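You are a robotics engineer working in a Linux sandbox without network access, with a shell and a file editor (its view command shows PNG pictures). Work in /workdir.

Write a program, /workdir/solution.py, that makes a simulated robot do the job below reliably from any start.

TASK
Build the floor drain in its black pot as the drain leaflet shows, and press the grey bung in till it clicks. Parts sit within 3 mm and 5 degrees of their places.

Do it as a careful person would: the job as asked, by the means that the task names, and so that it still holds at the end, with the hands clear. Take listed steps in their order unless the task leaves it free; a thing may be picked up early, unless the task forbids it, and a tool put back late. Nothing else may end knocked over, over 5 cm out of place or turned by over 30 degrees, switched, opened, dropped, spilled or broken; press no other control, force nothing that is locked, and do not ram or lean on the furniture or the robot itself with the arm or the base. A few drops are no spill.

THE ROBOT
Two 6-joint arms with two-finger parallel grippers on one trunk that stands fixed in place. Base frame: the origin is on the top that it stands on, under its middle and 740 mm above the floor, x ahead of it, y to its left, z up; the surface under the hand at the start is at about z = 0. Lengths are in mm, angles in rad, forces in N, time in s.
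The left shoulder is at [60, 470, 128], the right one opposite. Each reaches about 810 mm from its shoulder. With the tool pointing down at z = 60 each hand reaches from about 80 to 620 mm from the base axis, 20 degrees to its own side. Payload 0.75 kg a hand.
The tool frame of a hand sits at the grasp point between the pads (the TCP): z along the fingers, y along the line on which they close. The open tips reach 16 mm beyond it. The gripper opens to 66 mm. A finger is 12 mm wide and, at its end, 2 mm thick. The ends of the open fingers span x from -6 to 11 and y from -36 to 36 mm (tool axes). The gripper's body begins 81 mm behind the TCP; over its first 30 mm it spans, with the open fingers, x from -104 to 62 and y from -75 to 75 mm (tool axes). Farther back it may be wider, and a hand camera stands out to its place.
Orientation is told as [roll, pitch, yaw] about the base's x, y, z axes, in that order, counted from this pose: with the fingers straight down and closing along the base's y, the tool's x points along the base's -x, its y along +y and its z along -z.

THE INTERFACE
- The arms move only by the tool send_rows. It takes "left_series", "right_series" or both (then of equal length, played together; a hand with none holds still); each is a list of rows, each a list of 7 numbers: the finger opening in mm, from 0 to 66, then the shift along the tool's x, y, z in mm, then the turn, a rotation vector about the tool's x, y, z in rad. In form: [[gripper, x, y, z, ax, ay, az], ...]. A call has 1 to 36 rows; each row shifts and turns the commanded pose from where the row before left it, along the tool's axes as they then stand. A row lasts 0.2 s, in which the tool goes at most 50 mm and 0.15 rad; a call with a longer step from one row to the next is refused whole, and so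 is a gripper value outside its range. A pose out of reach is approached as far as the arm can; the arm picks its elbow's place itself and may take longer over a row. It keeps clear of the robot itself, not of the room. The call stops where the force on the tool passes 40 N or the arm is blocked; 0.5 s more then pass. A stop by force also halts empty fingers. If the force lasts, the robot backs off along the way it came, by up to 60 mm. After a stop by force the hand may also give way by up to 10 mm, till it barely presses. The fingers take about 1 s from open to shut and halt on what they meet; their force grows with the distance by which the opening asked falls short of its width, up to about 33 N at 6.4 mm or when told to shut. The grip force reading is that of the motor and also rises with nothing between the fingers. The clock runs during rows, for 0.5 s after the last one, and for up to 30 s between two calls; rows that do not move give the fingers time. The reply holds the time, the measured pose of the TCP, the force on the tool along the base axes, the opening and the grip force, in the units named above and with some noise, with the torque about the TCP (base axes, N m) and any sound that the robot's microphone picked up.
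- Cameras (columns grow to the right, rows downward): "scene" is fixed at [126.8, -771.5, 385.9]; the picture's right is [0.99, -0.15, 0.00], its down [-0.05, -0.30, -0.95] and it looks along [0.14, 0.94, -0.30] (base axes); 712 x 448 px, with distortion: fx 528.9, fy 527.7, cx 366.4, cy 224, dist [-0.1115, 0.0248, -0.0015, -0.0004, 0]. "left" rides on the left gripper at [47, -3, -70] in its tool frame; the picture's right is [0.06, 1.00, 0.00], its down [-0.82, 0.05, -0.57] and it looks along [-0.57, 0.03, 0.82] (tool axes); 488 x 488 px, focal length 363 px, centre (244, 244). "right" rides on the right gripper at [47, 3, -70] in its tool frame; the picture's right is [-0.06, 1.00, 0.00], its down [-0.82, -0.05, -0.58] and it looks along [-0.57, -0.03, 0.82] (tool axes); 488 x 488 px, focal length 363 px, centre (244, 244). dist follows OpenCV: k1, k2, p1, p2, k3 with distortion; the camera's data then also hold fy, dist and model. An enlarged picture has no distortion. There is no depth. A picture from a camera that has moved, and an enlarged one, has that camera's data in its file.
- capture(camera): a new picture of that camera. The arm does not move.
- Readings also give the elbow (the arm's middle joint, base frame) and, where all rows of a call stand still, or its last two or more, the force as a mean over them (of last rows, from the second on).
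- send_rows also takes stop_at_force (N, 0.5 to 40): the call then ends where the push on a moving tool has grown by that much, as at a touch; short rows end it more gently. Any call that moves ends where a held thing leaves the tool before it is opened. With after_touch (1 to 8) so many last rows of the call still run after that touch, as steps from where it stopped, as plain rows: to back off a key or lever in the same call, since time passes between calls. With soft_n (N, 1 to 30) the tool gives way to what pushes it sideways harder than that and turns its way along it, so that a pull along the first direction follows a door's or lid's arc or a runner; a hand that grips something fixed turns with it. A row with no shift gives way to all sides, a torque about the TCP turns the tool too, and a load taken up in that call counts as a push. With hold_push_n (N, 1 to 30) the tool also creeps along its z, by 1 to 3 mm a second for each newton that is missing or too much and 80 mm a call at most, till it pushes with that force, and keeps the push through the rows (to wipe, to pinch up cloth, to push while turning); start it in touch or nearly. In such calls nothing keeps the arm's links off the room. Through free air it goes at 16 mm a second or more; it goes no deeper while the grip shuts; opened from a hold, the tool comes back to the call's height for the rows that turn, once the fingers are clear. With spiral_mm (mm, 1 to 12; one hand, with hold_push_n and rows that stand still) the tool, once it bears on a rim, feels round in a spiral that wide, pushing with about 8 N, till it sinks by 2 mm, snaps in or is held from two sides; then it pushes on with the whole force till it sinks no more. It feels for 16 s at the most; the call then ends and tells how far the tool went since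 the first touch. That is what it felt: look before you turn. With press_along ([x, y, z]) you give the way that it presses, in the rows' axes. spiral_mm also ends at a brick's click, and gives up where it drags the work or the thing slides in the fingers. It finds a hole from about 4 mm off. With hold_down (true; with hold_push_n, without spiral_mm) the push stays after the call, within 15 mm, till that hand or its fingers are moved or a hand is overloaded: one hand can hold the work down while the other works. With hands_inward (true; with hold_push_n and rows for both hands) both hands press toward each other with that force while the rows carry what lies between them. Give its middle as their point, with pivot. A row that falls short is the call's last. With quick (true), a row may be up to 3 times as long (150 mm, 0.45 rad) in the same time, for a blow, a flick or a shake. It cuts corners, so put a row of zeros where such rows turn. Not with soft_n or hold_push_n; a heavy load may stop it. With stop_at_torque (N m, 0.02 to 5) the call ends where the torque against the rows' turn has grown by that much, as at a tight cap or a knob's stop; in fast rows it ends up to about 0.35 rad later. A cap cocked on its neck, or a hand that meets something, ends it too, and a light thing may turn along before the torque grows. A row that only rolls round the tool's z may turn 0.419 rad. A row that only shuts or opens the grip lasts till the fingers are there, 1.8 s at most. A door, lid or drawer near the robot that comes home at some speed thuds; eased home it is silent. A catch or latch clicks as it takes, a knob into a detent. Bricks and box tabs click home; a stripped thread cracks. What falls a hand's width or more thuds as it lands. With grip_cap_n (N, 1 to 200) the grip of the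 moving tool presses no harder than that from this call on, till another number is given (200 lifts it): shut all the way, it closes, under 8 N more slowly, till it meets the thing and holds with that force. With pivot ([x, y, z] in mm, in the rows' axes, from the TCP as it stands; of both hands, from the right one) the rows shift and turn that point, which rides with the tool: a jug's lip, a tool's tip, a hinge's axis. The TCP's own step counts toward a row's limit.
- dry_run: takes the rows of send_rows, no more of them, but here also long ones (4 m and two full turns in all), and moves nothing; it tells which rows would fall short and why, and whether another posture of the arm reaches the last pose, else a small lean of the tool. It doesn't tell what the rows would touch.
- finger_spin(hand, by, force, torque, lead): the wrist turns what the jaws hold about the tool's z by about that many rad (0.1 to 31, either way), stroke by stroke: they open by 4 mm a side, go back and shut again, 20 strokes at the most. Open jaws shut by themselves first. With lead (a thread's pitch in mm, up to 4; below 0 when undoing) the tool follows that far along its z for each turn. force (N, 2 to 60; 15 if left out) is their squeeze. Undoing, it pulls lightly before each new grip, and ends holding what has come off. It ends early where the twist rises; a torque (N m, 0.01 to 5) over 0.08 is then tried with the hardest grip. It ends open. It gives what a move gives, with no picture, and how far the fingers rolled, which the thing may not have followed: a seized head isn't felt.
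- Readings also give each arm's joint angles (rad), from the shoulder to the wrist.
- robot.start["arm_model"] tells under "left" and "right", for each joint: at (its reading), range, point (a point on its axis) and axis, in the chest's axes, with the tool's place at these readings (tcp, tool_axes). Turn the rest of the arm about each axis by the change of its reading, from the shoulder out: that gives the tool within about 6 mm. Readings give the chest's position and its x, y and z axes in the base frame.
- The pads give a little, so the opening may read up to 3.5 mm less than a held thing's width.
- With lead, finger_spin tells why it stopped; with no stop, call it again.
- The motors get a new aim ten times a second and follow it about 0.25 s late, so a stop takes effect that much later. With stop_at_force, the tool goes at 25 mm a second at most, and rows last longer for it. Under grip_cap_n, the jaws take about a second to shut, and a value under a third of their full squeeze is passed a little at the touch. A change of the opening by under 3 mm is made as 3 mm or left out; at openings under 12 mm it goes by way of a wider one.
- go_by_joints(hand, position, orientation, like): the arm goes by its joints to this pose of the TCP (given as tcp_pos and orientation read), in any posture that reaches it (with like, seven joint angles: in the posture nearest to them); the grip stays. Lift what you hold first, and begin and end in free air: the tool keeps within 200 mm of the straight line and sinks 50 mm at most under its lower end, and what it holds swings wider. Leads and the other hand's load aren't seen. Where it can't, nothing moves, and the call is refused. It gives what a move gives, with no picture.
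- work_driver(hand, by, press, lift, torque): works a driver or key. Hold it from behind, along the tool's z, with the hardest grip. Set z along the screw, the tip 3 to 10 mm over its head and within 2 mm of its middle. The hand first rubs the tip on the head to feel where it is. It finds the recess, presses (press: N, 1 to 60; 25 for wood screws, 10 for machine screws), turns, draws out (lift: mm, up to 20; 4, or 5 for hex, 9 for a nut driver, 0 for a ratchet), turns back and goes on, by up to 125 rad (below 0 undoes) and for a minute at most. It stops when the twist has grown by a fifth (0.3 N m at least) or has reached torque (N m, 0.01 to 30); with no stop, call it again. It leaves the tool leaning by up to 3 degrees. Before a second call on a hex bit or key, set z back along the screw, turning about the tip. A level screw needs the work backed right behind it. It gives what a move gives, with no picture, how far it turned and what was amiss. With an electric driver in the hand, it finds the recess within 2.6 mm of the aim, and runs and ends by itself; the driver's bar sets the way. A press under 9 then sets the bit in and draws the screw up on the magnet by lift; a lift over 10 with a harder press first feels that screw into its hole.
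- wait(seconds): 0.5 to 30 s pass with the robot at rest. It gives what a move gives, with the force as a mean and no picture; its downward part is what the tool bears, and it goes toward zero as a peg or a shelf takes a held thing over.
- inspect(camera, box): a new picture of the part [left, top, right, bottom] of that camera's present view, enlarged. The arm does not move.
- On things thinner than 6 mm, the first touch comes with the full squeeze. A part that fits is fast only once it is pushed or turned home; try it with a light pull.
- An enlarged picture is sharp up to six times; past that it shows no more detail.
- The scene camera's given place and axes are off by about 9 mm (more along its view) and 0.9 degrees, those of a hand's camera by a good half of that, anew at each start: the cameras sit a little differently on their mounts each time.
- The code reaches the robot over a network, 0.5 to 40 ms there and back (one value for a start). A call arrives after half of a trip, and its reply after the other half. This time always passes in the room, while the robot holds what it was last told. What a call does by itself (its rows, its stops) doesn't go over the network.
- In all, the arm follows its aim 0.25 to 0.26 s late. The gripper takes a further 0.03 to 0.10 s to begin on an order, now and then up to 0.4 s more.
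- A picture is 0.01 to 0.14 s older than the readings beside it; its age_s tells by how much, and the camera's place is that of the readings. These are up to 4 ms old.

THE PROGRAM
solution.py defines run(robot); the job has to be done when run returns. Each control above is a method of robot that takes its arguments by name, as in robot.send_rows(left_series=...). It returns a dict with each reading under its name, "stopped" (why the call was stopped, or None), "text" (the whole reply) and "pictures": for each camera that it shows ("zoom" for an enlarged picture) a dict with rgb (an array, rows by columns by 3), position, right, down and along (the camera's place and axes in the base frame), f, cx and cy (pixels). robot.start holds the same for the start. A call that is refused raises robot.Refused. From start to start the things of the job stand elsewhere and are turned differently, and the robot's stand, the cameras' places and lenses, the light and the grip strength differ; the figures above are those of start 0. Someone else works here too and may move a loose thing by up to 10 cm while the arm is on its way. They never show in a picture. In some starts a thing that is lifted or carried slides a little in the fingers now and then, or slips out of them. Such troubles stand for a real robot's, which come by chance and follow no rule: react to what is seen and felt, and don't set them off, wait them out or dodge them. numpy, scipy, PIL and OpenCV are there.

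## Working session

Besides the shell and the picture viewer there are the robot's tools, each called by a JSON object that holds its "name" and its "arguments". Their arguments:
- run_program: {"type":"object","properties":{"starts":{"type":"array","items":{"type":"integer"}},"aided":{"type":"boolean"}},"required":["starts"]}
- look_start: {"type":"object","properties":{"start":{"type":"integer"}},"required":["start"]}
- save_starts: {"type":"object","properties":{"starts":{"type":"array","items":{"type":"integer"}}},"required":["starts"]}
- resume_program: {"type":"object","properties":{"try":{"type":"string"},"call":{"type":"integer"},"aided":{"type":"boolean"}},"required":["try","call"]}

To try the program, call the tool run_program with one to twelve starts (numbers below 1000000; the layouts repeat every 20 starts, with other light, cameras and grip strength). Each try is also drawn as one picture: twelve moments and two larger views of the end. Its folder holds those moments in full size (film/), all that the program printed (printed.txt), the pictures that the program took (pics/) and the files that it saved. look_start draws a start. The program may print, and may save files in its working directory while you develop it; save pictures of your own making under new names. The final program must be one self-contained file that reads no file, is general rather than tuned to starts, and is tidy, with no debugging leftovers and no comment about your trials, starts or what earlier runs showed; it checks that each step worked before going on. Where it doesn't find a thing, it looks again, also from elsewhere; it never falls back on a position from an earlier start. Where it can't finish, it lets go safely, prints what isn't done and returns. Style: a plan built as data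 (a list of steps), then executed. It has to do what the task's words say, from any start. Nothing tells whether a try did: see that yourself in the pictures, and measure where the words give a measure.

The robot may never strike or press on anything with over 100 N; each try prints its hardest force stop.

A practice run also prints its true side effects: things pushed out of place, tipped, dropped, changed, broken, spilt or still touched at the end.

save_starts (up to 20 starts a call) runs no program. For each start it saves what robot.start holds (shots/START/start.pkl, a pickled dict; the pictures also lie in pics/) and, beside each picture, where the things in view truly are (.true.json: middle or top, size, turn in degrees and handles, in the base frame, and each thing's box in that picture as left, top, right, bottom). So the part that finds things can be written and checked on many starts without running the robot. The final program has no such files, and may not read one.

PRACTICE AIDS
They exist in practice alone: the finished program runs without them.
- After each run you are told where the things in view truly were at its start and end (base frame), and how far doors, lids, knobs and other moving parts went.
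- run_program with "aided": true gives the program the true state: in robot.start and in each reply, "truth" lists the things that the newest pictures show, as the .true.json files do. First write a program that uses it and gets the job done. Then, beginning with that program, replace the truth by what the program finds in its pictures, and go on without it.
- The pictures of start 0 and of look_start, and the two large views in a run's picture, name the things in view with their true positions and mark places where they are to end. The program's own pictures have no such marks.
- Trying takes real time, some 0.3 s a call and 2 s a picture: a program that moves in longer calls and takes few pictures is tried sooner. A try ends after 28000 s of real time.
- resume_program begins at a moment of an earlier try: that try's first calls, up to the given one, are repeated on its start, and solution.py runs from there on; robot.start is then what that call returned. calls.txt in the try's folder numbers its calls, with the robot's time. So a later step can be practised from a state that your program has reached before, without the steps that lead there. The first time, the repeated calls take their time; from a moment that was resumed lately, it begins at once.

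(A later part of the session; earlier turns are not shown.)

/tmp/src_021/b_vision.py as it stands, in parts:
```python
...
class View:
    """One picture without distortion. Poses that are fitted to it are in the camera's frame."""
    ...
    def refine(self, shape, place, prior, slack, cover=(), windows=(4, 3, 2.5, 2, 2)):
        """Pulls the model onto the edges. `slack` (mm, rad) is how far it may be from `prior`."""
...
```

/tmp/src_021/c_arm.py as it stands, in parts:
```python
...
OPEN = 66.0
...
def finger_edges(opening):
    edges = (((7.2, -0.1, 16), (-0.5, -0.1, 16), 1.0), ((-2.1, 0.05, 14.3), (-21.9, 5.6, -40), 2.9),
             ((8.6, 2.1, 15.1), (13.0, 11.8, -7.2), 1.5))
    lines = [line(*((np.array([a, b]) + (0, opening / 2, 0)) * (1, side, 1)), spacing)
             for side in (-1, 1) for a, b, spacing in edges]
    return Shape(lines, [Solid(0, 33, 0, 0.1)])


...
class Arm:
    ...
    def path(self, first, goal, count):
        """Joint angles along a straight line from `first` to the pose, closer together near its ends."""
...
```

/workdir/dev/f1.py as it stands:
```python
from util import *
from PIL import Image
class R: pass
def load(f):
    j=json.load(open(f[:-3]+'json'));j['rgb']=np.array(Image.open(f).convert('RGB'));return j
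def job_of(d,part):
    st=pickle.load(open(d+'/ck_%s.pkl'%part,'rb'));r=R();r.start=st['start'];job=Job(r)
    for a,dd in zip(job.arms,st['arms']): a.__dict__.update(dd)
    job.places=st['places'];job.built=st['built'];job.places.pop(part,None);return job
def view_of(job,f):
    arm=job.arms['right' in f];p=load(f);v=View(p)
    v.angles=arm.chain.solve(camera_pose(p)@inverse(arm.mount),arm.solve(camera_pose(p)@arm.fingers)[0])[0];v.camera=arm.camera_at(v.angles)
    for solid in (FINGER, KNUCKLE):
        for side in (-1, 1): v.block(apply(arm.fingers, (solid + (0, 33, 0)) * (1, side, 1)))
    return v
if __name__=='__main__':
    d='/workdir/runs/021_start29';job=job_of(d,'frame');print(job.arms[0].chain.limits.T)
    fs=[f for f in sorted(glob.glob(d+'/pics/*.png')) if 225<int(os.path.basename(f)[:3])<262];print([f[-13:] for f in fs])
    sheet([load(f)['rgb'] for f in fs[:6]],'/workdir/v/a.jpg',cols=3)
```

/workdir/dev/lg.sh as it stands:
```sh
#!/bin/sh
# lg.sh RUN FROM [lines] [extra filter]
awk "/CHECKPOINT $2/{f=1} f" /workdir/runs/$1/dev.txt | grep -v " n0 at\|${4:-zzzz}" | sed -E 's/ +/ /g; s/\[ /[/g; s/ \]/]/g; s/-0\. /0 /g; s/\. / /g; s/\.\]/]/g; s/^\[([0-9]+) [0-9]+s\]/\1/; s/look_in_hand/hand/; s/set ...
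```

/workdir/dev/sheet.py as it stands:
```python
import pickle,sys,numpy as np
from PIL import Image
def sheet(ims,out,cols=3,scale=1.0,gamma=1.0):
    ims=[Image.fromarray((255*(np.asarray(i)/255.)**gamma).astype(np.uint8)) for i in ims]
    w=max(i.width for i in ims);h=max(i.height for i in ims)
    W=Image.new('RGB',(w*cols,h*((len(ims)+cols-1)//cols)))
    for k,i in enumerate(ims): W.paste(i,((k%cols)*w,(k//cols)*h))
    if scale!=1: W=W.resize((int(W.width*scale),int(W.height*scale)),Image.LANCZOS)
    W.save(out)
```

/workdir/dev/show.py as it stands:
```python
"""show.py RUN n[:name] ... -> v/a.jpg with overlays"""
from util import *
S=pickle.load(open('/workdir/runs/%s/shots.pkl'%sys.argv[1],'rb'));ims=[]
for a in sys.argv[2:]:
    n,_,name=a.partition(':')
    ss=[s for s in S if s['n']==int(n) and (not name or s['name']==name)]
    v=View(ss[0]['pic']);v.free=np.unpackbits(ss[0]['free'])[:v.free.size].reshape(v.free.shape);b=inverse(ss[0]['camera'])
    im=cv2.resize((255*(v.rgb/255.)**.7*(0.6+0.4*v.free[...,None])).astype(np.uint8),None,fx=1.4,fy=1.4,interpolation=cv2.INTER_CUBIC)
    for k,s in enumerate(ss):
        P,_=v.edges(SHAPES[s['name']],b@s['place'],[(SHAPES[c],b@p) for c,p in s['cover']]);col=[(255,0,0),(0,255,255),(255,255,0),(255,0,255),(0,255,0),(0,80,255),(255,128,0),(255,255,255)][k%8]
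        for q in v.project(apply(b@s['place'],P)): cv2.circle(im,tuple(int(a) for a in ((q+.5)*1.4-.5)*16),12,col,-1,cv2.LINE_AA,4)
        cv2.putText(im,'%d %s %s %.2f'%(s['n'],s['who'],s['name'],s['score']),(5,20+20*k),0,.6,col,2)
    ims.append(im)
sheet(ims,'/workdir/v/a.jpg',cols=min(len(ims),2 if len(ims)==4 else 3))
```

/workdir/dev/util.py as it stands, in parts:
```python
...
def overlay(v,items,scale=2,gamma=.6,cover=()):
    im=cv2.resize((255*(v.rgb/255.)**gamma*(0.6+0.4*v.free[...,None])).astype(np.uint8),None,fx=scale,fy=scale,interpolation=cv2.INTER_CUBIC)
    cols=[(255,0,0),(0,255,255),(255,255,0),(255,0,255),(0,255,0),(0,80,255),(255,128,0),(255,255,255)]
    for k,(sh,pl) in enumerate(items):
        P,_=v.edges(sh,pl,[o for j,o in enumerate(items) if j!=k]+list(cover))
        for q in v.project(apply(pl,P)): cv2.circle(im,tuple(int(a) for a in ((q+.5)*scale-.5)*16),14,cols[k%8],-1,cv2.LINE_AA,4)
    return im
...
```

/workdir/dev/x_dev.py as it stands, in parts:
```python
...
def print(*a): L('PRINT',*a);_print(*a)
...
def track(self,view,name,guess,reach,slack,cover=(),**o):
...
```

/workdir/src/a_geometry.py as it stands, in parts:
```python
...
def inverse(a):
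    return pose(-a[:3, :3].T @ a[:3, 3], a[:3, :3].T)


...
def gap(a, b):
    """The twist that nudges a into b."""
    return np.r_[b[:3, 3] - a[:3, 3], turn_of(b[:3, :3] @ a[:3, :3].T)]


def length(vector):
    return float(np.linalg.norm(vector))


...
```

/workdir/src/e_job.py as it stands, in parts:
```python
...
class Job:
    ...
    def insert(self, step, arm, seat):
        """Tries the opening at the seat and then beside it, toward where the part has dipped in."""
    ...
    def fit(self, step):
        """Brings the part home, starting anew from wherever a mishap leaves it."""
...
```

```bash
cd /workdir && grep -h DROP runs/023_start3*/dev.txt | cut -c1-110; sh dev/lg.sh 023_start32 tube 30 "cand" | cut -c1-170
```

```text
[187 276s] DROP frame 81 mm before the axis T[299, 130, 59] f-2.0 y-85.0 t34
[205 326s] DROP frame 52 mm before the axis T[224, 55, 63] f0.0 y-87.0 t42
[281 482s] DROP tube 18 mm before the axis T[209, 1, 57] f28.0 y-81.0 t0
[354 598s] DROP grate 93 mm before the axis T[266, -78, 68] f10.0 y-89.0 t71
[195 296s] DROP frame 33 mm before the axis T[323, 34, 76] f21.0 y-169.0 t27
[271 434s] DROP tube 115 mm before the axis T[264, -104, 40] f10.0 y-82.0 t0
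[373 574s] DROP grate 107 mm before the axis T[364, -94, 61] f10.0 y-89.0 t53
[188 294s] DROP frame 61 mm before the axis T[337, 56, 75] f27.0 y-156.0 t21
[263 435s] DROP tube 72 mm before the axis T[329, -172, 41] f9.0 y-23.0 t178
[196 303s] DROP frame 25 mm before the axis T[320, 31, 77] f24.0 y-169.0 t26
[269 440s] DROP tube 97 mm before the axis T[357, -91, 47] f3.0 y-139.0 t161
[179 257s] DROP frame 102 mm before the axis T[294, 151, 57] f-2.0 y-75.0 t34
[250 398s] DROP tube 8 mm before the axis T[260, 52, 57] f28.0 y-79.0 t0
[324 519s] DROP grate 46 mm before the axis T[286, 14, 100] f92.0 y-90.0 t0
237 CHECKPOINT tube real 505
240 STEP tube right lean 0.00
243 see pick tube 0.71 n512 at [204.3 -85.8 11.4] tilt 0.1 yaw -0.0 moved [1.6 -2.7 0 -0.6 -0.2 0] T[205, -85, 40] f10.0 y-90.0 t0
246 see pick tube 0.77 n483 at [204 -85.8 11.4] tilt 0.7 yaw -0.0 moved [-0.3 -0.1 0 -0.4 0.3 -0] T[205, -85, 40] f10.0 y-90.0 t0
247 fing (66,) w 66.0 moved [0 -0.2 -0.9 0 0 -0] F [0.7, 1.0, 2.6]
249 settle 2 [0.6 -0.4 -1.1 -0.1 0.1 0.1]
250 text stopped in row 6 (right hand): the force on the tool changed by as much as was asked; the commanded pose now lies on the row's line, as far along as th
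250 PRINT The tube: stopped in row 6 (right hand): the force on the tool changed by as much as was asked; the commanded pose now lies on the row's line, as far 
258 see confirm tube 0.72 n517 at [205 -86.5 11.5] tilt 0.2 yaw -0.0 moved [0.4 0 -0.3 0 -0.1 0] T[205, -85, 40] f10.0 y-90.0 t0
260 STEP tube right lean 0.00
263 see pick tube 0.71 n511 at [204.5 -85.9 11.4] tilt 0.1 yaw -0.0 moved [-0.5 0.6 -0.1 0.1 0 -0] T[205, -85, 40] f10.0 y-90.0 t0
266 see pick tube 0.78 n487 at [204.3 -86 11.2] tilt 0.6 yaw -0.0 moved [-0.2 0 -0.2 -0.4 0.3 0] T[205, -85, 40] f10.0 y-90.0 t0
267 fing (66,) w 66.0 moved [-0.2 -0.5 -0.4 -0.1 0 -0] F [-0.1, 1.4, 2.5]
269 settle 2 [-0.2 0.1 -1.3 0 0 -0.1]
270 text stopped in row 7 (right hand): the force on the tool changed by as much as was asked; the commanded pose now lies on the row's line, as far along as th
270 PRINT The tube: stopped in row 7 (right hand): the force on the tool changed by as much as was asked; the commanded pose now lies on the row's line, as far 
278 see confirm tube 0.72 n517 at [205.4 -86.2 11.3] tilt 0.2 yaw 0.0 moved [0.8 0.4 -0.4 0 -0.2 0] T[205, -85, 40] f10.0 y-90.0 t0
280 STEP tube right lean 0.00
283 see pick tube 0.71 n512 at [204.7 -85.8 11.2] tilt 0.1 yaw 0.0 moved [-0.7 0.3 -0.1 0.1 0.1 -0] T[205, -85, 40] f10.0 y-90.0 t0
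286 see pick tube 0.78 n500 at [204.5 -86 11.2] tilt 0.7 yaw 0.0 moved [-0.2 -0.2 -0.1 -0.5 0.2 0] T[205, -85, 40] f10.0 y-90.0 t0
287 fing (66,) w 66.0 moved [-0.2 -0.3 -0.5 -0.1 0.1 0] F [-0.3, 1.4, 2.0]
292 settle 5 [-0.1 0.1 1 0.1 -0.1 -0.2]
293 text stopped in row 6 (right hand): the force on the tool changed by as much as was asked; the commanded pose now lies on the row's line, as far along as th
293 PRINT The tube: stopped in row 6 (right hand): the force on the tool changed by as much as was asked; the commanded pose now lies on the row's line, as far 
301 see confirm tube 0.72 n517 at [205.8 -86.5 11.6] tilt 0.2 yaw -0.0 moved [0.9 0.1 -0.4 0 -0.3 -0] T[206, -85, 40] f10.0 y-91.0 t0
303 STEP tube right lean 0.00
306 see pick tube 0.71 n511 at [204.7 -85.8 10.9] tilt 0.2 yaw -0.0 moved [-1.1 0.7 -0.7 0 0.1 -0] T[206, -85, 40] f10.0 y-91.0 t0
309 see pick tube 0.78 n500 at [204.7 -86.1 11.1] tilt 0.7 yaw -0.0 moved [0 -0.3 0.1 -0.4 0.3 0] T[206, -85, 40] f10.0 y-91.0 t0
310 fing (66,) w 66.0 moved [-0.2 -0.5 -1.6 0 0 0.2] F [0.0, 1.3, 2.8]
315 settle 5 [-0.3 0.9 0.5 0.4 -0.2 0.1]
```

```bash
cd /workdir && grep -h "PRINT\|STEP" runs/023_start32/dev.txt | head -5 | cut -c1-100; python - <<'E'
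import sys;sys.path.insert(0,'/workdir/dev')
from util import *
S=pickle.load(open('/workdir/runs/023_start32/shots.pkl','rb'))
for s in S:
    if s['who']=='lead' and 243<s['n']<262: print(s['n'],s['name'],s['q'],s['F'],s['lead']*1000)
E
sed -n 248,256p runs/023_start32/calls.txt; cd dev; python show.py 023_start32 246 266
```

```text
[99 162s] STEP cup left lean 0.00
[132 203s] STEP collar left lean 0.00
[168 249s] STEP frame left lean 0.00
[187 276s] PRINT The frame: dropped on purpose.
[204 335s] STEP frame left lean 0.00
244 move [ 1.21  0.24  1.64 -0.01  1.24  0.11] [-2.4, -6.4, -1.0] [ -2.7   -2.5  -18.58  -1.32  -4.32  -0.74]
245 move [ 1.21  0.26  1.66 -0.01  1.2   0.11] [0.6, 1.6, 2.4] [ 0.03 -2.84  3.17  2.31 -6.85  1.45]
247 set_fingers [ 1.21  0.26  1.66 -0.01  1.2   0.11] [0.7, 1.0, 2.6] [ 0.2  -3.28  0.63  2.33 -3.86  1.58]
248 settle [ 1.21  0.27  1.69 -0.01  1.16  0.12] [1.1, 1.3, 2.4] [-1.42  0.31 -4.69  2.67 -0.76 -4.11]
249 settle [ 1.21  0.28  1.69 -0.01  1.15  0.12] [0.1, 0.9, 3.4] [-4.13  0.2  -2.6   2.7  -1.73 -6.5 ]
252 move [ 1.21  0.25  1.63 -0.01  1.26  0.11] [-0.7, -1.4, -3.0] [  0.97 -47.71  -8.09   0.87 -10.8    5.56]
254 move [ 1.24  0.1   1.5  -0.01  1.79 -0.03] [0.0, -2.5, -3.6] [  1.51 -32.73 -17.02  -0.99  10.09  -1.3 ]
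257 move [ 1.18  0.05  1.62 -0.06  1.56 -0.47] [1.6, 6.0, 2.4] [ -3.12 -29.55  -0.28  -1.36  -4.07  -3.43]
248 396.6 s send_rows
249 397.4 s send_rows
250 399.2 s send_rows
251 399.2 s dry_run
252 400.7 s send_rows
253 401.4 s go_by_joints
254 404.4 s send_rows
255 404.4 s capture
256 404.8 s dry_run
```

```bash
cd /workdir && python - <<'E'
import sys;sys.path.insert(0,'/workdir/dev')
from util import *
for d in sorted(glob.glob('/workdir/runs/02[13]_start*')):
    st=pickle.load(open(d+'/ck_cup.pkl','rb'))
    print(d[-11:],*['%s n%d %s sd%s'%(a['side'][0],len(a['finger_fits']),np.median(a['finger_fits'],0)[:3].round(1),np.std(a['finger_fits'],0)[2].round(1)) for a in st['arms']])
E
sed -i "s/ss=\[s for s in S if s\['n'\]==int(n)/ss=[s for s in S if s['who']!='lead' and s['n']==int(n)/" dev/show.py; cd dev; python show.py 023_start32 246
```

```text
021_start20 l n5 [ 2.4 -3.5 14.6] sd0.0 r n5 [-3.3  4.3 -8.7] sd0.0
021_start21 l n5 [1.9 1.5 2.4] sd0.0 r n5 [-2.7 -4.5 16.1] sd0.0
021_start22 l n5 [ 3.1  0.  -7. ] sd0.0 r n5 [ 3.1 -2.8 -7.3] sd0.0
021_start23 l n5 [-0.2 -0.   1.7] sd0.0 r n5 [-3.8  2.   8. ] sd0.0
021_start24 l n5 [-0.4 -7.6 -7.1] sd0.0 r n5 [-2.9  2.5 -5.5] sd0.0
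021_start25 l n5 [2.3 4.8 8.7] sd0.1 r n5 [-2.5  0.2 -6.8] sd0.0
021_start26 l n5 [-3.5 -1.3  5.9] sd2.8 r n5 [ -5.3  -0.1 -10.5] sd2.9
021_start29 l n5 [-0.1  6.4  0.2] sd0.0 r n5 [-4.8 -5.7 -6.9] sd0.0
023_start32 l n5 [-3.7  2.3 -3.4] sd0.0 r n5 [1.4 0.8 0. ] sd3.8
023_start33 l n5 [ 0.8 -4.4 -1.8] sd0.0 r n5 [-5.  -0.8  3.6] sd0.0
023_start34 l n5 [-4.4 -2.5  7.2] sd0.1 r n5 [-0.5  3.4  4. ] sd0.0
023_start35 l n5 [-0.2 -5.4  3.2] sd0.0 r n5 [-1.7  1.3  3.4] sd0.0
023_start36 l n5 [-1.1  2.7  0. ] sd0.0 r n5 [ 1.6  1.5 -2.5] sd0.0
023_start37 l n5 [ 1.2  1.9 -4.2] sd0.0 r n5 [-1.1  4.1 -9.9] sd0.0
```

View /workdir/v/a.jpg

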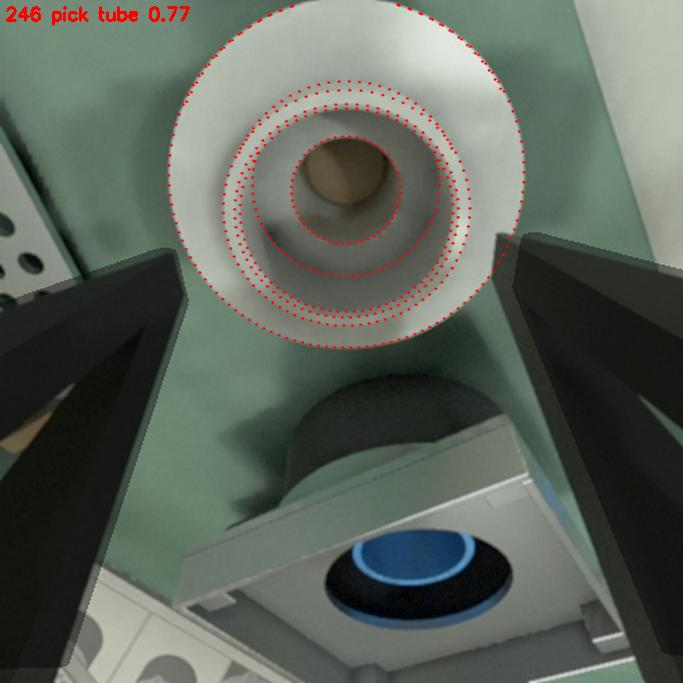

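```bash
cd /workdir/dev && cat > k1.py <<'E'
from f1 import *
ims=[]
for d,side in(('023_start32','right'),('021_start26','right'),('021_start26','left'),('021_start21','right')):
    d='/workdir/runs/'+d;job=job_of(d,'cup');arm=job.arms[side=='right'];fs=[f for f in sorted(glob.glob(d+'/pics/*%s.png'%side))][1:9]
    print(d[-11:],side);M=inverse(arm.mount);modes=[]
    for f in fs:
        v=View(load(f));fit=v.track(finger_edges(OPEN),M,13,(6,0.006));g=gap(M,fit.place)[:3];print('  %.2f n%d'%(fit.score,fit.count),g,end='')
        if all(length(g-m[0])>2 for m in modes): modes.append((g,fit.place))
    print()
    for g,pl in modes:
        print('   mode',g,np.array([View(load(f)).refine(finger_edges(OPEN),pl,M,(6,0.006),windows=(2,2)).score for f in fs]))
        if len(ims)<4:
            v=View(load(fs[2]));ims.append(overlay(v,[(finger_edges(OPEN),pl)],1.6,.5)[200:620])
sheet(ims,'/workdir/v/a.jpg',cols=2)
E
python k1.py
```

```text
023_start32 right
  0.89 n64 [-1.59 -1.83  9.47]  0.93 n64 [ 1.52  0.85 -0.01]  0.91 n64 [1.42 0.74 0.06]  0.97 n64 [ 1.48  0.83 -0.  ]  0.94 n64 [1.43 0.78 0.02]  0.89 n64 [-1.63 -1.81  9.44]  0.92 n64 [-1.62 -1.85  9.5 ]  0.93 n64 [-1.59 -1.79  9.31]
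   mode [-1.59 -1.83  9.47] [0.81 0.8  0.68 0.78 0.75 0.82 0.88 0.89]
   mode [ 1.52  0.85 -0.01] [0.77 0.89 0.86 0.92 0.91 0.8  0.74 0.79]
021_start26 right
  0.97 n51 [ -5.26  -0.1  -10.54]  0.71 n62 [-3.09 -2.48 -3.34]  0.93 n51 [ -5.24  -0.14 -10.52]  0.95 n51 [ -5.28  -0.1  -10.56]  0.97 n51 [ -5.29  -0.08 -10.59]  0.98 n51 [ -5.27  -0.08 -10.59]  0.94 n51 [ -5.26  -0.07 -10.64]  0.96 n51 [ -5.24  -0.07 -10.61]
   mode [ -5.26  -0.1  -10.54] [0.95 0.87 0.91 0.92 0.94 0.96 0.91 0.94]
   mode [-3.09 -2.48 -3.34] [0.75 0.71 0.66 0.73 0.74 0.73 0.73 0.74]
021_start26 left
  0.96 n64 [-3.46 -1.33  5.87]  0.94 n64 [-3.43 -1.31  5.83]  0.94 n64 [-3.54 -1.32  5.89]  0.75 n64 [-5.98 -3.58 12.9 ]  0.94 n64 [-3.46 -1.32  5.84]  0.97 n64 [-3.44 -1.38  5.99]  0.94 n64 [-3.39 -1.36  5.9 ]  0.90 n64 [-3.43 -1.38  5.95]
   mode [-3.46 -1.33  5.87] [0.95 0.94 0.95 0.87 0.94 0.97 0.94 0.89]
   mode [-5.98 -3.58 12.9 ] [0.76 0.77 0.71 0.67 0.74 0.71 0.74 0.67]
021_start21 right
  0.98 n64 [-2.65 -4.42 16.1 ]  0.96 n64 [-2.69 -4.46 16.13]  0.95 n64 [-2.69 -4.46 16.16]  0.99 n64 [-2.68 -4.46 16.14]  0.99 n64 [-2.69 -4.45 16.14]  0.95 n64 [-2.7  -4.47 16.14]  0.98 n64 [-2.69 -4.45 16.13]  0.91 n64 [-2.67 -4.46 16.14]
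   mode [-2.65 -4.42 16.1 ] [0.98 0.96 0.95 0.99 0.99 0.95 0.98 0.91]
```

View /workdir/v/a.jpg

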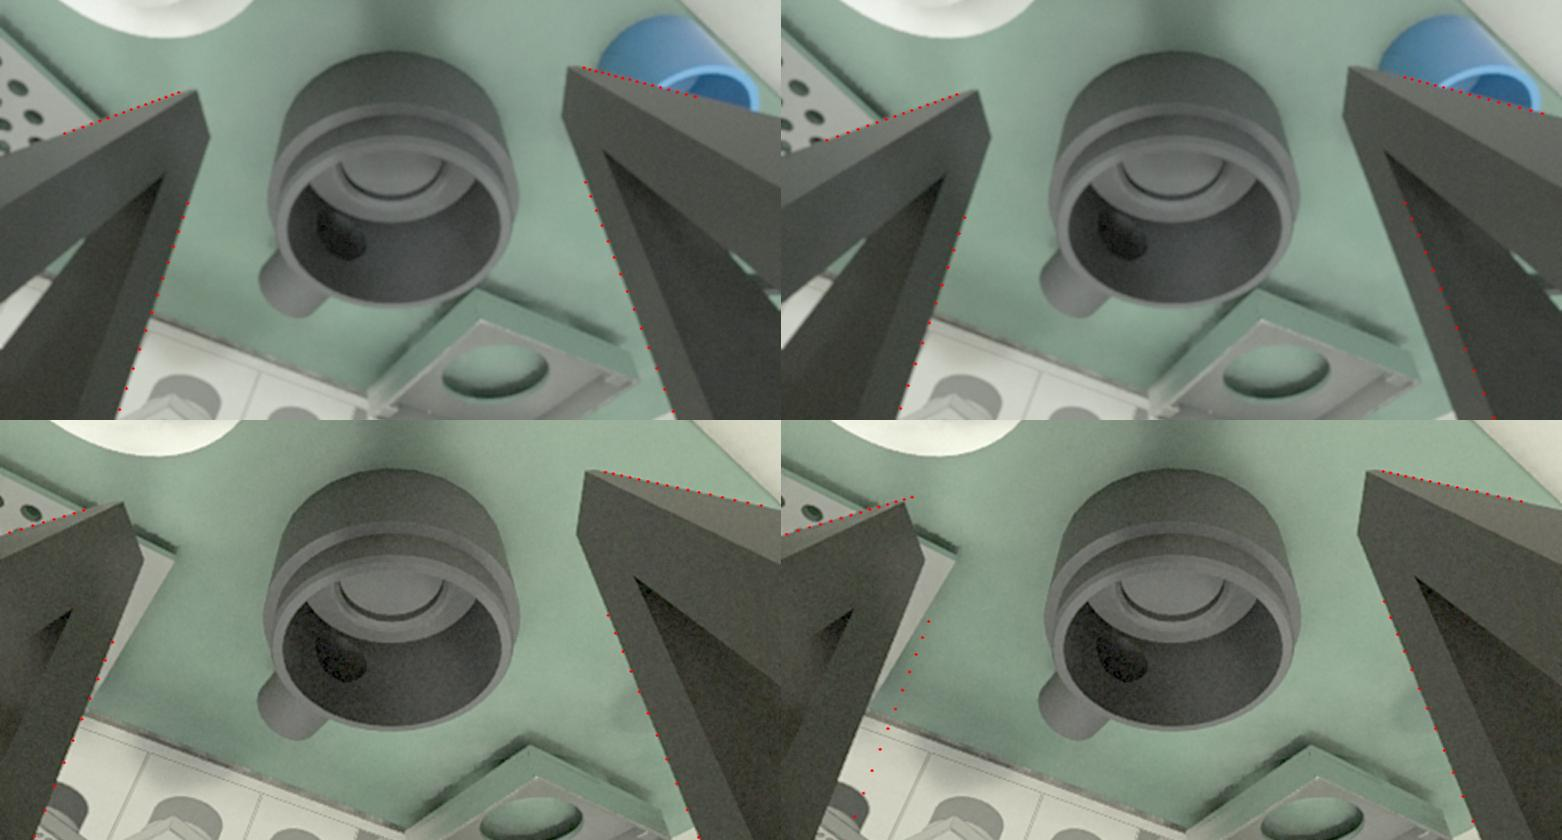

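```bash
cd /workdir; ls; wc -l src/*.py dev/*.py; cat mk.sh
```

```text
cal1.pkl
dev
mk.sh
pics
runs
shots
solution.py
src
start0
tab.py
v
   248 src/a_geometry.py
   205 src/b_vision.py
   282 src/c_arm.py
    59 src/d_plan.py
   514 src/e_job.py
    16 dev/ab.py
    47 dev/base.py
    27 dev/cal1.py
    22 dev/cal2.py
    15 dev/crop.py
    15 dev/crop2.py
    15 dev/ends.py
    19 dev/f1.py
    27 dev/f2.py
     8 dev/f3.py
    60 dev/fing.py
    20 dev/g1.py
    13 dev/g2.py
    22 dev/g3.py
    22 dev/g4.py
    15 dev/g5.py
    15 dev/g6.py
    17 dev/geo1.py
    33 dev/geo2.py
    44 dev/geo3.py
    30 dev/geo4.py
    30 dev/geo5.py
   113 dev/geofit.py
    12 dev/h1.py
    18 dev/h2.py
    24 dev/h3.py
    28 dev/h4.py
    12 dev/h5.py
    24 dev/h6.py
    23 dev/h7.py
    22 dev/h8.py
    14 dev/k1.py
    19 dev/mv1.py
    21 dev/mv2.py
    17 dev/reach.py
    18 dev/rel.py
    12 dev/s1.py
    27 dev/s2.py
    26 dev/s3.py
     5 dev/s4.py
    22 dev/s5.py
     9 dev/sheet.py
    14 dev/show.py
    21 dev/stats.py
    48 dev/t_move.py
    36 dev/t_survey.py
    26 dev/util.py
   115 dev/x_dev.py
    18 dev/x_dry.py
    28 dev/x_exp1.py
    38 dev/x_exp2.py
    21 dev/y_drop.py
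  2671 total
#!/bin/sh
cd /workdir; cat src/[a-w]_*.py "$@" > solution.py; python -c "import ast;ast.parse(open('solution.py').read())"; wc -l solution.py
```

```bash
cd /workdir; cat src/a_geometry.py src/b_vision.py
```

```text
"""Builds the floor drain in its pot, part by part, under the eyes of the hand cameras.

Every part has an edge model. Fitting it to a picture gives the part's pose, and the same
fits calibrate the arm. Lengths are in mm, angles in rad, poses are 4 x 4 matrices.
"""
from contextlib import suppress
from dataclasses import dataclass, field

import cv2
import numpy as np
from scipy.optimize import least_squares
from scipy.spatial.transform import Rotation

# ---------------------------------------------------------------- poses

UP = np.array([0.0, 0.0, 1.0])
DOWN = np.diag([-1.0, 1.0, -1.0])  # the tool's axes at orientation [0, 0, 0]


def pose(position=(0, 0, 0), axes=None):
    out = np.eye(4)
    out[:3, 3] = position
    if axes is not None:
        out[:3, :3] = axes
    return out


def turn(vector):
    return cv2.Rodrigues(np.array(vector, float))[0]


def turn_of(axes):
    return Rotation.from_matrix(axes[:3, :3]).as_rotvec()


def spin(angle):
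    return pose(axes=turn(UP * angle))


def inverse(a):
    return pose(-a[:3, :3].T @ a[:3, 3], a[:3, :3].T)


def apply(a, points):
    return points @ a[:3, :3].T + a[:3, 3]


def shifted(a, shift):
    return pose(a[:3, 3] + shift, a[:3, :3])


def nudged(a, twist):
    """The pose shifted, and turned about its own origin, along the outer axes."""
    return pose(a[:3, 3] + twist[:3], turn(twist[3:]) @ a[:3, :3])


def gap(a, b):
    """The twist that nudges a into b."""
    return np.r_[b[:3, 3] - a[:3, 3], turn_of(b[:3, :3] @ a[:3, :3].T)]


def length(vector):
    return float(np.linalg.norm(vector))


def unit(vector):
    return vector / (np.linalg.norm(vector, axis=-1, keepdims=True) + 1e-12)


def wrap(angle, period=2 * np.pi):
    return (angle + period / 2) % period - period / 2


def heading(a):
    return float(np.arctan2(a[1, 0], a[0, 0]))


def tilt(a):
    return float(np.arccos(np.clip(a[2, 2], -1, 1)))


def upright(a):
    return pose(a[:3, 3], turn(UP * heading(a)))


def levelled(a):
    """The pose without its tilt, if that is as small as the error of a fit."""
    return a if tilt(a) > 0.06 else upright(a)


# ---------------------------------------------------------------- edge models

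def ring(radius, z, centre=(0, 0)):
    count = int(np.clip(2.2 * radius + 20, 0, 130)) if radius > 5 else 12
    a = (np.arange(count) + 0.5) * 2 * np.pi / count
    points = np.c_[centre[0] + radius * np.cos(a), centre[1] + radius * np.sin(a), np.full(count, z)]
    return points, np.c_[-np.sin(a), np.cos(a), 0 * a]


def line(a, b, spacing=3.0):
    a, b = np.array(a, float), np.array(b, float)
    count = max(3, int(length(b - a) / spacing))
    share = (np.arange(count)[:, None] + 0.5) / count
    return a + share * (b - a), np.tile(unit(b - a), (count, 1))


def join(curves):
    return np.vstack([c[0] for c in curves]), np.vstack([c[1] for c in curves])


def square(half, z):
    corners = [(half, half, z), (-half, half, z), (-half, -half, z), (half, -half, z)]
    return join([line(corners[i - 1], corners[i]) for i in range(4)])


@dataclass
class Solid:
    """An upright tube; its bore and its outside are each round or square."""
    bore: float
    outside: float
    bottom: float
    top: float
    square_bore: bool = False
    square_outside: bool = False
    centre: tuple = (0.0, 0.0)

    def hides(self, points, eye, skin=0.35):
        rays = eye - points
        rays[np.abs(rays) < 1e-9] = 1e-9
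        flat, start = rays[:, :2], points[:, :2] - self.centre
        a, b = ((z - points[:, 2]) / rays[:, 2] for z in (self.bottom + skin, self.top - skin))
        enter, leave = np.maximum(np.minimum(a, b), 0), np.minimum(np.maximum(a, b), 1)
        reach = self.outside - skin
        if self.square_outside:
            a, b = (-reach - start) / flat, (reach - start) / flat
            enter = np.maximum(enter, np.minimum(a, b).max(1))
            leave = np.minimum(leave, np.maximum(a, b).min(1))
        else:
            aa, bb = (flat * flat).sum(1), (flat * start).sum(1)
            root = np.sqrt(np.maximum(bb * bb - aa * ((start * start).sum(1) - reach ** 2), 0))
            enter, leave = np.maximum(enter, (-bb - root) / aa), np.minimum(leave, (root - bb) / aa)
        norm = np.inf if self.square_bore else 2
        widest = np.maximum(*(np.linalg.norm(start + t[:, None] * flat, norm, axis=1) for t in (enter, leave)))
        return (leave > enter) & ((widest > self.bore + skin) | (self.bore == 0))


@dataclass
class Shape:
    """A part's edges and solids, with z up from the middle of its foot."""
    curves: list
    solids: list
    barrels: list = field(default_factory=list)  # (start, end, radius): their outlines count as edges
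    period: float = 0.0  # the turn about z after which its body looks the same; 0 if round
    gamma: float = 0.7  # the tone curve in which its edges show best: low for dark parts

    def __post_init__(self):
        self.points, self.tangents = join(self.curves)
        self.radius = max(s.outside for s in self.solids)
        self.height = max(s.top for s in self.solids)

    def hides(self, points, eye):
        return np.any([s.hides(points, eye) for s in self.solids], axis=0)

    def heights(self, place):
        return apply(place, self.points)[:, 2]

    def turned(self, step):
        """Poses that turn it about its axis, as far as that changes the look of its body."""
        return [spin(angle) for angle in np.arange(0, self.period or step, step)]

    def tipped(self, angle, count):
        """Poses that tip it about its middle, toward `count` sides."""
        middle = pose(UP * self.height / 2)
        return [middle @ pose(axes=turn((angle * np.cos(a), angle * np.sin(a), 0))) @ inverse(middle)
                for a in np.arange(count) * 2 * np.pi / count]

    def edges_from(self, eye):
        curves = [(self.points, self.tangents)]
        for start, end, radius in self.barrels:
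            start, end = np.array(start, float), np.array(end, float)
            axis = unit(end - start)
            out = (eye - start) - axis * (axis @ (eye - start))
            if length(out) > 1.05 * radius:
                cos = radius / length(out)
                for side in (-1, 1):
                    rim = radius * (cos * unit(out) + side * np.sqrt(1 - cos ** 2) * np.cross(axis, unit(out)))
                    curves.append(line(start + rim, end + rim, 2.0))
        points, tangents = join(curves)
        seen = ~self.hides(points, eye)
        return points[seen], tangents[seen]


def barrel(radius, bottom, top):
    return (0, 0, bottom), (0, 0, top), radius


def outlet_end():
    a = np.linspace(-1.2, 1.2, 21)
    return np.c_[92 + 0 * a, 19 * np.sin(a), 25 + 19 * np.cos(a)], np.c_[0 * a, np.cos(a), -np.sin(a)]


CORNERS = [(1, 1), (1, -1), (-1, 1), (-1, -1)]
GRATE_HOLES = [ring(size, 4, (radius * np.cos(a), radius * np.sin(a)))
               for size, radius, count in ((4.2, 33, 16), (4.5, 47, 20))
               for a in np.arange(count) * 2 * np.pi / count]

SHAPES = {
    "pot": Shape(
        [ring(54, 0), ring(54, 44), ring(49, 44), ring(49, 58), ring(47.5, 60), ring(43.9, 60),
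         ring(43.9, 5), ring(28.5, 8), ring(25.7, 8), outlet_end()],
        [Solid(43.9, 54, 0, 44), Solid(43.9, 49, 0, 58), Solid(43.9, 47.5, 0, 60), Solid(0, 54, 0, 5)],
        [barrel(54, 0, 44), ((54, 0, 25), (92, 0, 25), 19)]),
    "cup": Shape(
        [ring(24, 0), ring(24, 45), ring(21.4, 45), ring(21.4, 3.3)],
        [Solid(21.4, 24, 0, 45), Solid(0, 24, 0, 3.3)], [barrel(24, 0, 45)], gamma=1.6),
    "collar": Shape(
        [ring(53.5, 0), ring(53.5, 16), ring(50.9, 16), ring(49.4, 14.5), ring(49.4, 1.5)],
        [Solid(49.4, 53.5, 1.5, 14.5), Solid(50.9, 53.5, 0, 16)], [barrel(53.5, 0, 16)]),
    "frame": Shape(
        [square(62, 14.4), square(62, 36), square(59.1, 36), square(59.1, 18.4), ring(35.9, 18.4),
         ring(35.9, 14.4), ring(57.5, 0)]
        + [line((47.3 * a, 47.3 * b, 31.8), end) for a, b in CORNERS
           for end in ((47.3 * a, 59 * b, 31.8), (59 * a, 47.3 * b, 31.8))],
        [Solid(59.1, 62, 14.4, 36, True, True), Solid(35.9, 62, 14.4, 18.4, False, True), Solid(54, 57.5, 0, 15)]
        + [Solid(0, 6, 18, 31.8, True, True, (53.3 * a, 53.3 * b)) for a, b in CORNERS],
        period=np.pi / 2, gamma=1.3),
    "tube": Shape(
        [ring(17, 0), ring(42, 46), ring(42, 49), ring(27.5, 49), ring(27.5, 59), ring(25, 59), ring(24, 57.9),
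         ring(24, 39), ring(14, 39)],
        [Solid(14, 17, 0, 39), Solid(24, 42, 46, 49), Solid(24, 27.5, 39, 57.9), Solid(25, 27.5, 39, 59),
         Solid(24, 35, 40, 47), Solid(14, 27.5, 36, 39)], [barrel(17, 0, 36)], gamma=1.3),
    "basket": Shape(
        [ring(23.5, 0.8), ring(23.5, 14), ring(21, 14), ring(21, 3), ring(4.5, 17), ring(4.5, 3)],
        [Solid(21, 23.5, 0, 14), Solid(0, 23.5, 0, 3), Solid(0, 4.5, 0, 17)],
        [barrel(23.5, 1, 14), barrel(4.5, 3, 17)], gamma=1.0),
    "grate": Shape(
        [square(58.5, 0), square(58.5, 4), ring(24, 4), ring(24, 16), ring(20.4, 16), ring(19.4, 15),
         ring(19.4, 0)] + GRATE_HOLES,
        [Solid(19.4, 58.5, 0, 4, False, True), Solid(19.4, 24, 0, 15), Solid(20.4, 24, 0, 16)],
        period=np.pi / 2, gamma=2.0),
    "bung": Shape(
        [ring(19, 2), ring(24, 10), ring(24, 11.7), ring(8, 13), ring(8, 28.5), ring(6.5, 30)],
        [Solid(0, 19, 0, 10), Solid(0, 24, 10, 11.7), Solid(0, 22.8, 10, 13), Solid(0, 8, 0, 28.5),
         Solid(0, 6.5, 0, 30)],
        [barrel(8, 13, 28.5)]),
}

POT_OUTLET = Shape([outlet_end()], SHAPES["pot"].solids, SHAPES["pot"].barrels[1:])

# ---------------------------------------------------------------- fitting models to pictures

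class Tones:
    """A picture under one tone curve, with the direction and strength of its edges."""

    def __init__(self, rgb, gamma):
        toned = 255 * (rgb.astype(np.float32) / 255) ** gamma
        self.smooth = cv2.GaussianBlur(2 * toned - toned.mean(2, keepdims=True), (0, 0), 0.7)  # hues count double
        smoother = cv2.GaussianBlur(self.smooth, (0, 0), 0.6)
        dx, dy = (cv2.Sobel(smoother, -1, *order, scale=0.125) for order in ((1, 0), (0, 1)))
        self.lean = np.dstack([(dx * dx - dy * dy).sum(2), 2 * (dx * dy).sum(2)])
        self.strength = np.sqrt(np.linalg.norm(self.lean, axis=2))
        self.noise = max(float(np.median(self.strength)), 0.4)

    def ridges(self):
        """Thin edges as doubled-angle vectors."""
        angle = 0.5 * np.arctan2(self.lean[..., 1], self.lean[..., 0])
        x, y = np.meshgrid(*(np.arange(n, dtype=np.float32) for n in angle.shape[::-1]))
        weight = np.clip(self.strength / self.noise / 3 - 0.5, 0, 1)
        for side in (-1, 1):
            weight *= self.strength >= cv2.remap(self.strength, x + side * np.cos(angle), y + side * np.sin(angle),
                                                 cv2.INTER_LINEAR)
        return (unit(self.lean) * weight[..., None]).astype(np.float32)

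    def nearest_edges(self, pixels, normals, window):
        """For each point the offset to an edge along its normal, and that edge's weight."""
        steps = np.arange(-window - 1, window + 1.01, 0.5)
        along = np.c_[-normals[:, 1], normals[:, 0]]
        profile = 0
        for side in (-2, -1, 0, 1, 2):
            spots = (pixels + side * along)[:, None] + steps[:, None] * normals[:, None]
            spots = spots.astype(np.float32)
            profile = profile + cv2.remap(self.smooth, spots[..., 0], spots[..., 1], cv2.INTER_LINEAR,
                                          borderMode=cv2.BORDER_REPLICATE) / 5
        slope = np.linalg.norm(profile[:, 2:] - profile[:, :-2], axis=2)
        left, mid, right, steps = slope[:, :-2], slope[:, 1:-1], slope[:, 2:], steps[2:-2]
        peaks = (mid >= right) & (mid > left) & (mid > 2.2 * self.noise)
        worth = peaks * np.minimum(mid, 16 * self.noise) * np.exp(-(steps / window) ** 2)
        best = np.arange(len(pixels)), worth.argmax(1)
        left, mid, right = left[best], mid[best], right[best]
        between = np.clip(0.25 * (left - right) / np.minimum(left - 2 * mid + right, -1e-6), -0.5, 0.5)
        return steps[best[1]] + between, (worth[best] > 0) * np.minimum(mid / (9 * self.noise), 1)


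class View:
    """One picture without distortion. Poses that are fitted to it are in the camera's frame."""

    def __init__(self, picture):
        self.rgb = picture["rgb"]
        self.focal = picture["f"]
        self.middle = np.array([picture["cx"], picture["cy"]]) - 0.5
        self.size = np.array(self.rgb.shape[1::-1])
        self.free = np.ones(self.rgb.shape[:2], np.uint8)  # 0 where the fingers are
        self.tones = {}
        self.ridges = self.toned(Shape.gamma).ridges()
        self.fields = {}
        self.angles = self.camera = None  # the arm's joints and the camera's pose, set by the arm

    def toned(self, gamma):
        if gamma not in self.tones:
            self.tones[gamma] = Tones(self.rgb, gamma)
        return self.tones[gamma]

    def project(self, points):
        return points[..., :2] / np.maximum(points[..., 2:], 1.0) * self.focal + self.middle

    def block(self, corners):
        """Leaves out what a convex body in front of the camera covers."""
        hull = cv2.convexHull(np.round(self.project(corners)).astype(np.int32))
        cv2.fillConvexPoly(self.free, hull, 0)
        cv2.polylines(self.free, [hull], True, 0, 9)
        self.fields.clear()

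    def shows(self, pixels):
        inside = np.all((pixels > 2) & (pixels < self.size - 3), axis=-1)
        spots = np.clip(pixels + 0.5, 0, self.size - 1).astype(int)
        return inside & (self.free[spots[..., 1], spots[..., 0]] > 0)

    def normals(self, points, tangents):
        along = unit(self.project(points + 0.01 * tangents) - self.project(points))
        return np.c_[along[:, 1], -along[:, 0]]

    def field(self, blur):
        """The picture's edges, spread by `blur` pixels."""
        blur = max(0.75, round(4 * blur) / 4) if blur < 2 else round(blur)
        if blur not in self.fields:
            spread = 2.5 * blur * cv2.GaussianBlur(self.ridges * self.free[..., None], (0, 0), blur)
            self.fields[blur] = spread / np.maximum(np.linalg.norm(spread, axis=2, keepdims=True), 1)
        return self.fields[blur]

    def edges(self, shape, place, cover=()):
        """The model's edge points and tangents that are in sight, in the model's frame."""
        points, tangents = shape.edges_from(inverse(place)[:3, 3])
        here = apply(place, points)
        seen = self.shows(self.project(here)) & (here[:, 2] > 20)
        for other, other_place in cover:
            back = inverse(other_place)
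            seen &= ~other.hides(apply(back, here), back[:3, 3])
        return points[seen], tangents[seen]

    def sweep(self, shape, place, shifts, blur, cover=(), most=250):
        """How well the model's edges meet the picture's, for each shift of `place`."""
        points, tangents = self.edges(shape, place, cover)
        if len(points) < 15:
            return np.zeros(len(shifts))
        pick = np.linspace(0, len(points) - 1, min(most, len(points))).astype(int)
        points = apply(place, points[pick])
        nx, ny = self.normals(points, tangents[pick] @ place[:3, :3].T).T
        wanted = np.c_[nx * nx - ny * ny, 2 * nx * ny].astype(np.float32)
        pixels = self.project((points[None] + shifts[:, None]).astype(np.float32)).astype(np.float32)
        found = cv2.remap(self.field(blur), pixels[..., 0], pixels[..., 1], cv2.INTER_LINEAR)
        return np.einsum("spk,pk->s", found, wanted) / len(points)

    def surface(self, points):
        """Brightness, warmth, greenness and roughness along a row of points."""
        pixels = self.project(points)
        column, row = np.round(pixels[self.shows(pixels)]).astype(int).T
        if len(row) < 2:
            return np.full(4, np.inf)
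        samples = self.rgb[row, column].astype(float)
        red, green, blue = np.median(samples, axis=0) + 1
        return np.array([(red + green + blue) / 3, np.log(red / blue), np.log(green / np.sqrt(red * blue)),
                         np.abs(np.diff(np.log(samples.sum(1) + 30))).mean()])

    def refine(self, shape, place, prior, slack, cover=(), windows=(4, 3, 2.5, 2, 2)):
        """Pulls the model onto the edges. `slack` (mm, rad) is how far it may be from `prior`."""
        stiffness = np.diag(np.repeat([slack[0] ** -2.0, slack[1] ** -2.0], 3))
        fit = Fit(place, 0.0, 0)
        for window in windows:
            points, tangents = self.edges(shape, place, cover)
            if len(points) < 15:
                return Fit(place, 0.0, 0)
            here = apply(place, points)
            pixels, normals = self.project(here), self.normals(here, tangents @ place[:3, :3].T)
            offsets, weights = self.toned(shape.gamma).nearest_edges(pixels, normals, window)
            goals = pixels + offsets[:, None] * normals
            for _ in range(3):
                here = apply(place, points)
                misses = ((goals - self.project(here)) * normals).sum(1)
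                pull = np.c_[normals, -(normals * here[:, :2]).sum(1) / here[:, 2]] * self.focal / here[:, 2:]
                slopes = np.c_[pull, np.cross(here - place[:3, 3], pull)]
                trust = weights / (1 + (misses / max(0.5, window / 4)) ** 2) ** 2
                certainty = slopes.T @ (slopes * trust[:, None])
                urge = slopes.T @ (trust * misses) + stiffness @ gap(place, prior)
                place = nudged(place, np.linalg.solve(certainty + stiffness, urge))
            met = np.minimum(2 * weights, 1) * np.exp(-(misses / 0.9) ** 2)
            fit = Fit(place, float(met.mean()), len(points))
        return fit

    def track(self, shape, guess, reach, slack, cover=(), turns=(0.0,), tilted=0.0):
        """The best fit within about `reach` mm of the guess, trying these turns and tilts up to `tilted`."""
        middle = apply(guess, UP * shape.height / 2)
        across = unit(np.cross(middle, (0, 1, 0)))
        axes = np.array([across, np.cross(unit(middle), across), unit(middle)])
        pixel = max(middle[2], 60) / self.focal
        step = max(reach / 9, 1.2 * pixel)
        grid = np.arange(-reach, reach + step / 2, step)
        deep = np.linspace(-reach, reach, max(3, len(grid) // 3) | 1)
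        shifts = np.stack(np.meshgrid(grid, grid, deep), -1).reshape(-1, 3) @ axes
        starts = []
        for angle in turns:
            for tip in [np.eye(4)] + (shape.tipped(tilted, 6) + shape.tipped(tilted / 2, 4) if tilted else []):
                start = guess @ spin(angle) @ tip
                scores = self.sweep(shape, start, shifts, 0.7 * step / pixel, cover)
                starts += [(scores[i], shifted(start, shifts[i])) for i in peaks_of(scores, shifts, 2.5 * step, 2)]
        starts.sort(key=lambda s: -s[0])

        def pulled(start, window):
            prior = nudged(guess, np.r_[0, 0, 0, guess[:3, 2] * (gap(guess, start)[3:] @ guess[:3, 2])])
            return self.refine(shape, start, prior, slack, cover, (window, 3, 2.5, 2, 2))

        wide = np.clip(1.5 * step / pixel, 3, 8)
        best = max((pulled(start, wide) for start in [s[1] for s in starts[:4]] + [guess]), key=merit)
        # Rings that lie close together can catch a fit one ring off, so shake it.
        for _ in range(3 if best.score > 0.28 else 0):
            sizes = 3 * pixel * np.array([[1], [1], [middle[2] / shape.radius]])
            hops = [shifted(best.place, way * hop) for hop in axes * sizes for way in (-1, 1)]
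            hops += [best.place @ tip for tip in shape.tipped(min(slack[1], 0.07), 4) if slack[1] > 0.02]
            rival = max((pulled(hop, 4) for hop in hops), key=merit)
            if merit(rival) < merit(best) + 0.015 * best.count:
                break
            best = rival
        return best


@dataclass
class Fit:
    place: np.ndarray
    score: float  # the share of the model's edge points in sight that lie on an edge
    count: int


def merit(fit):
    """Points on an edge count for a fit and the others against it, so hiding the model doesn't pay."""
    return (fit.score - 0.4) * fit.count if fit.count else -np.inf


def peaks_of(scores, spots, apart, most):
    scores, found = scores.copy(), []
    while len(found) < most and scores.max() > -np.inf:
        found.append(int(scores.argmax()))
        scores[np.linalg.norm(spots - spots[found[-1]], axis=1) < apart] = -np.inf
    return found
```

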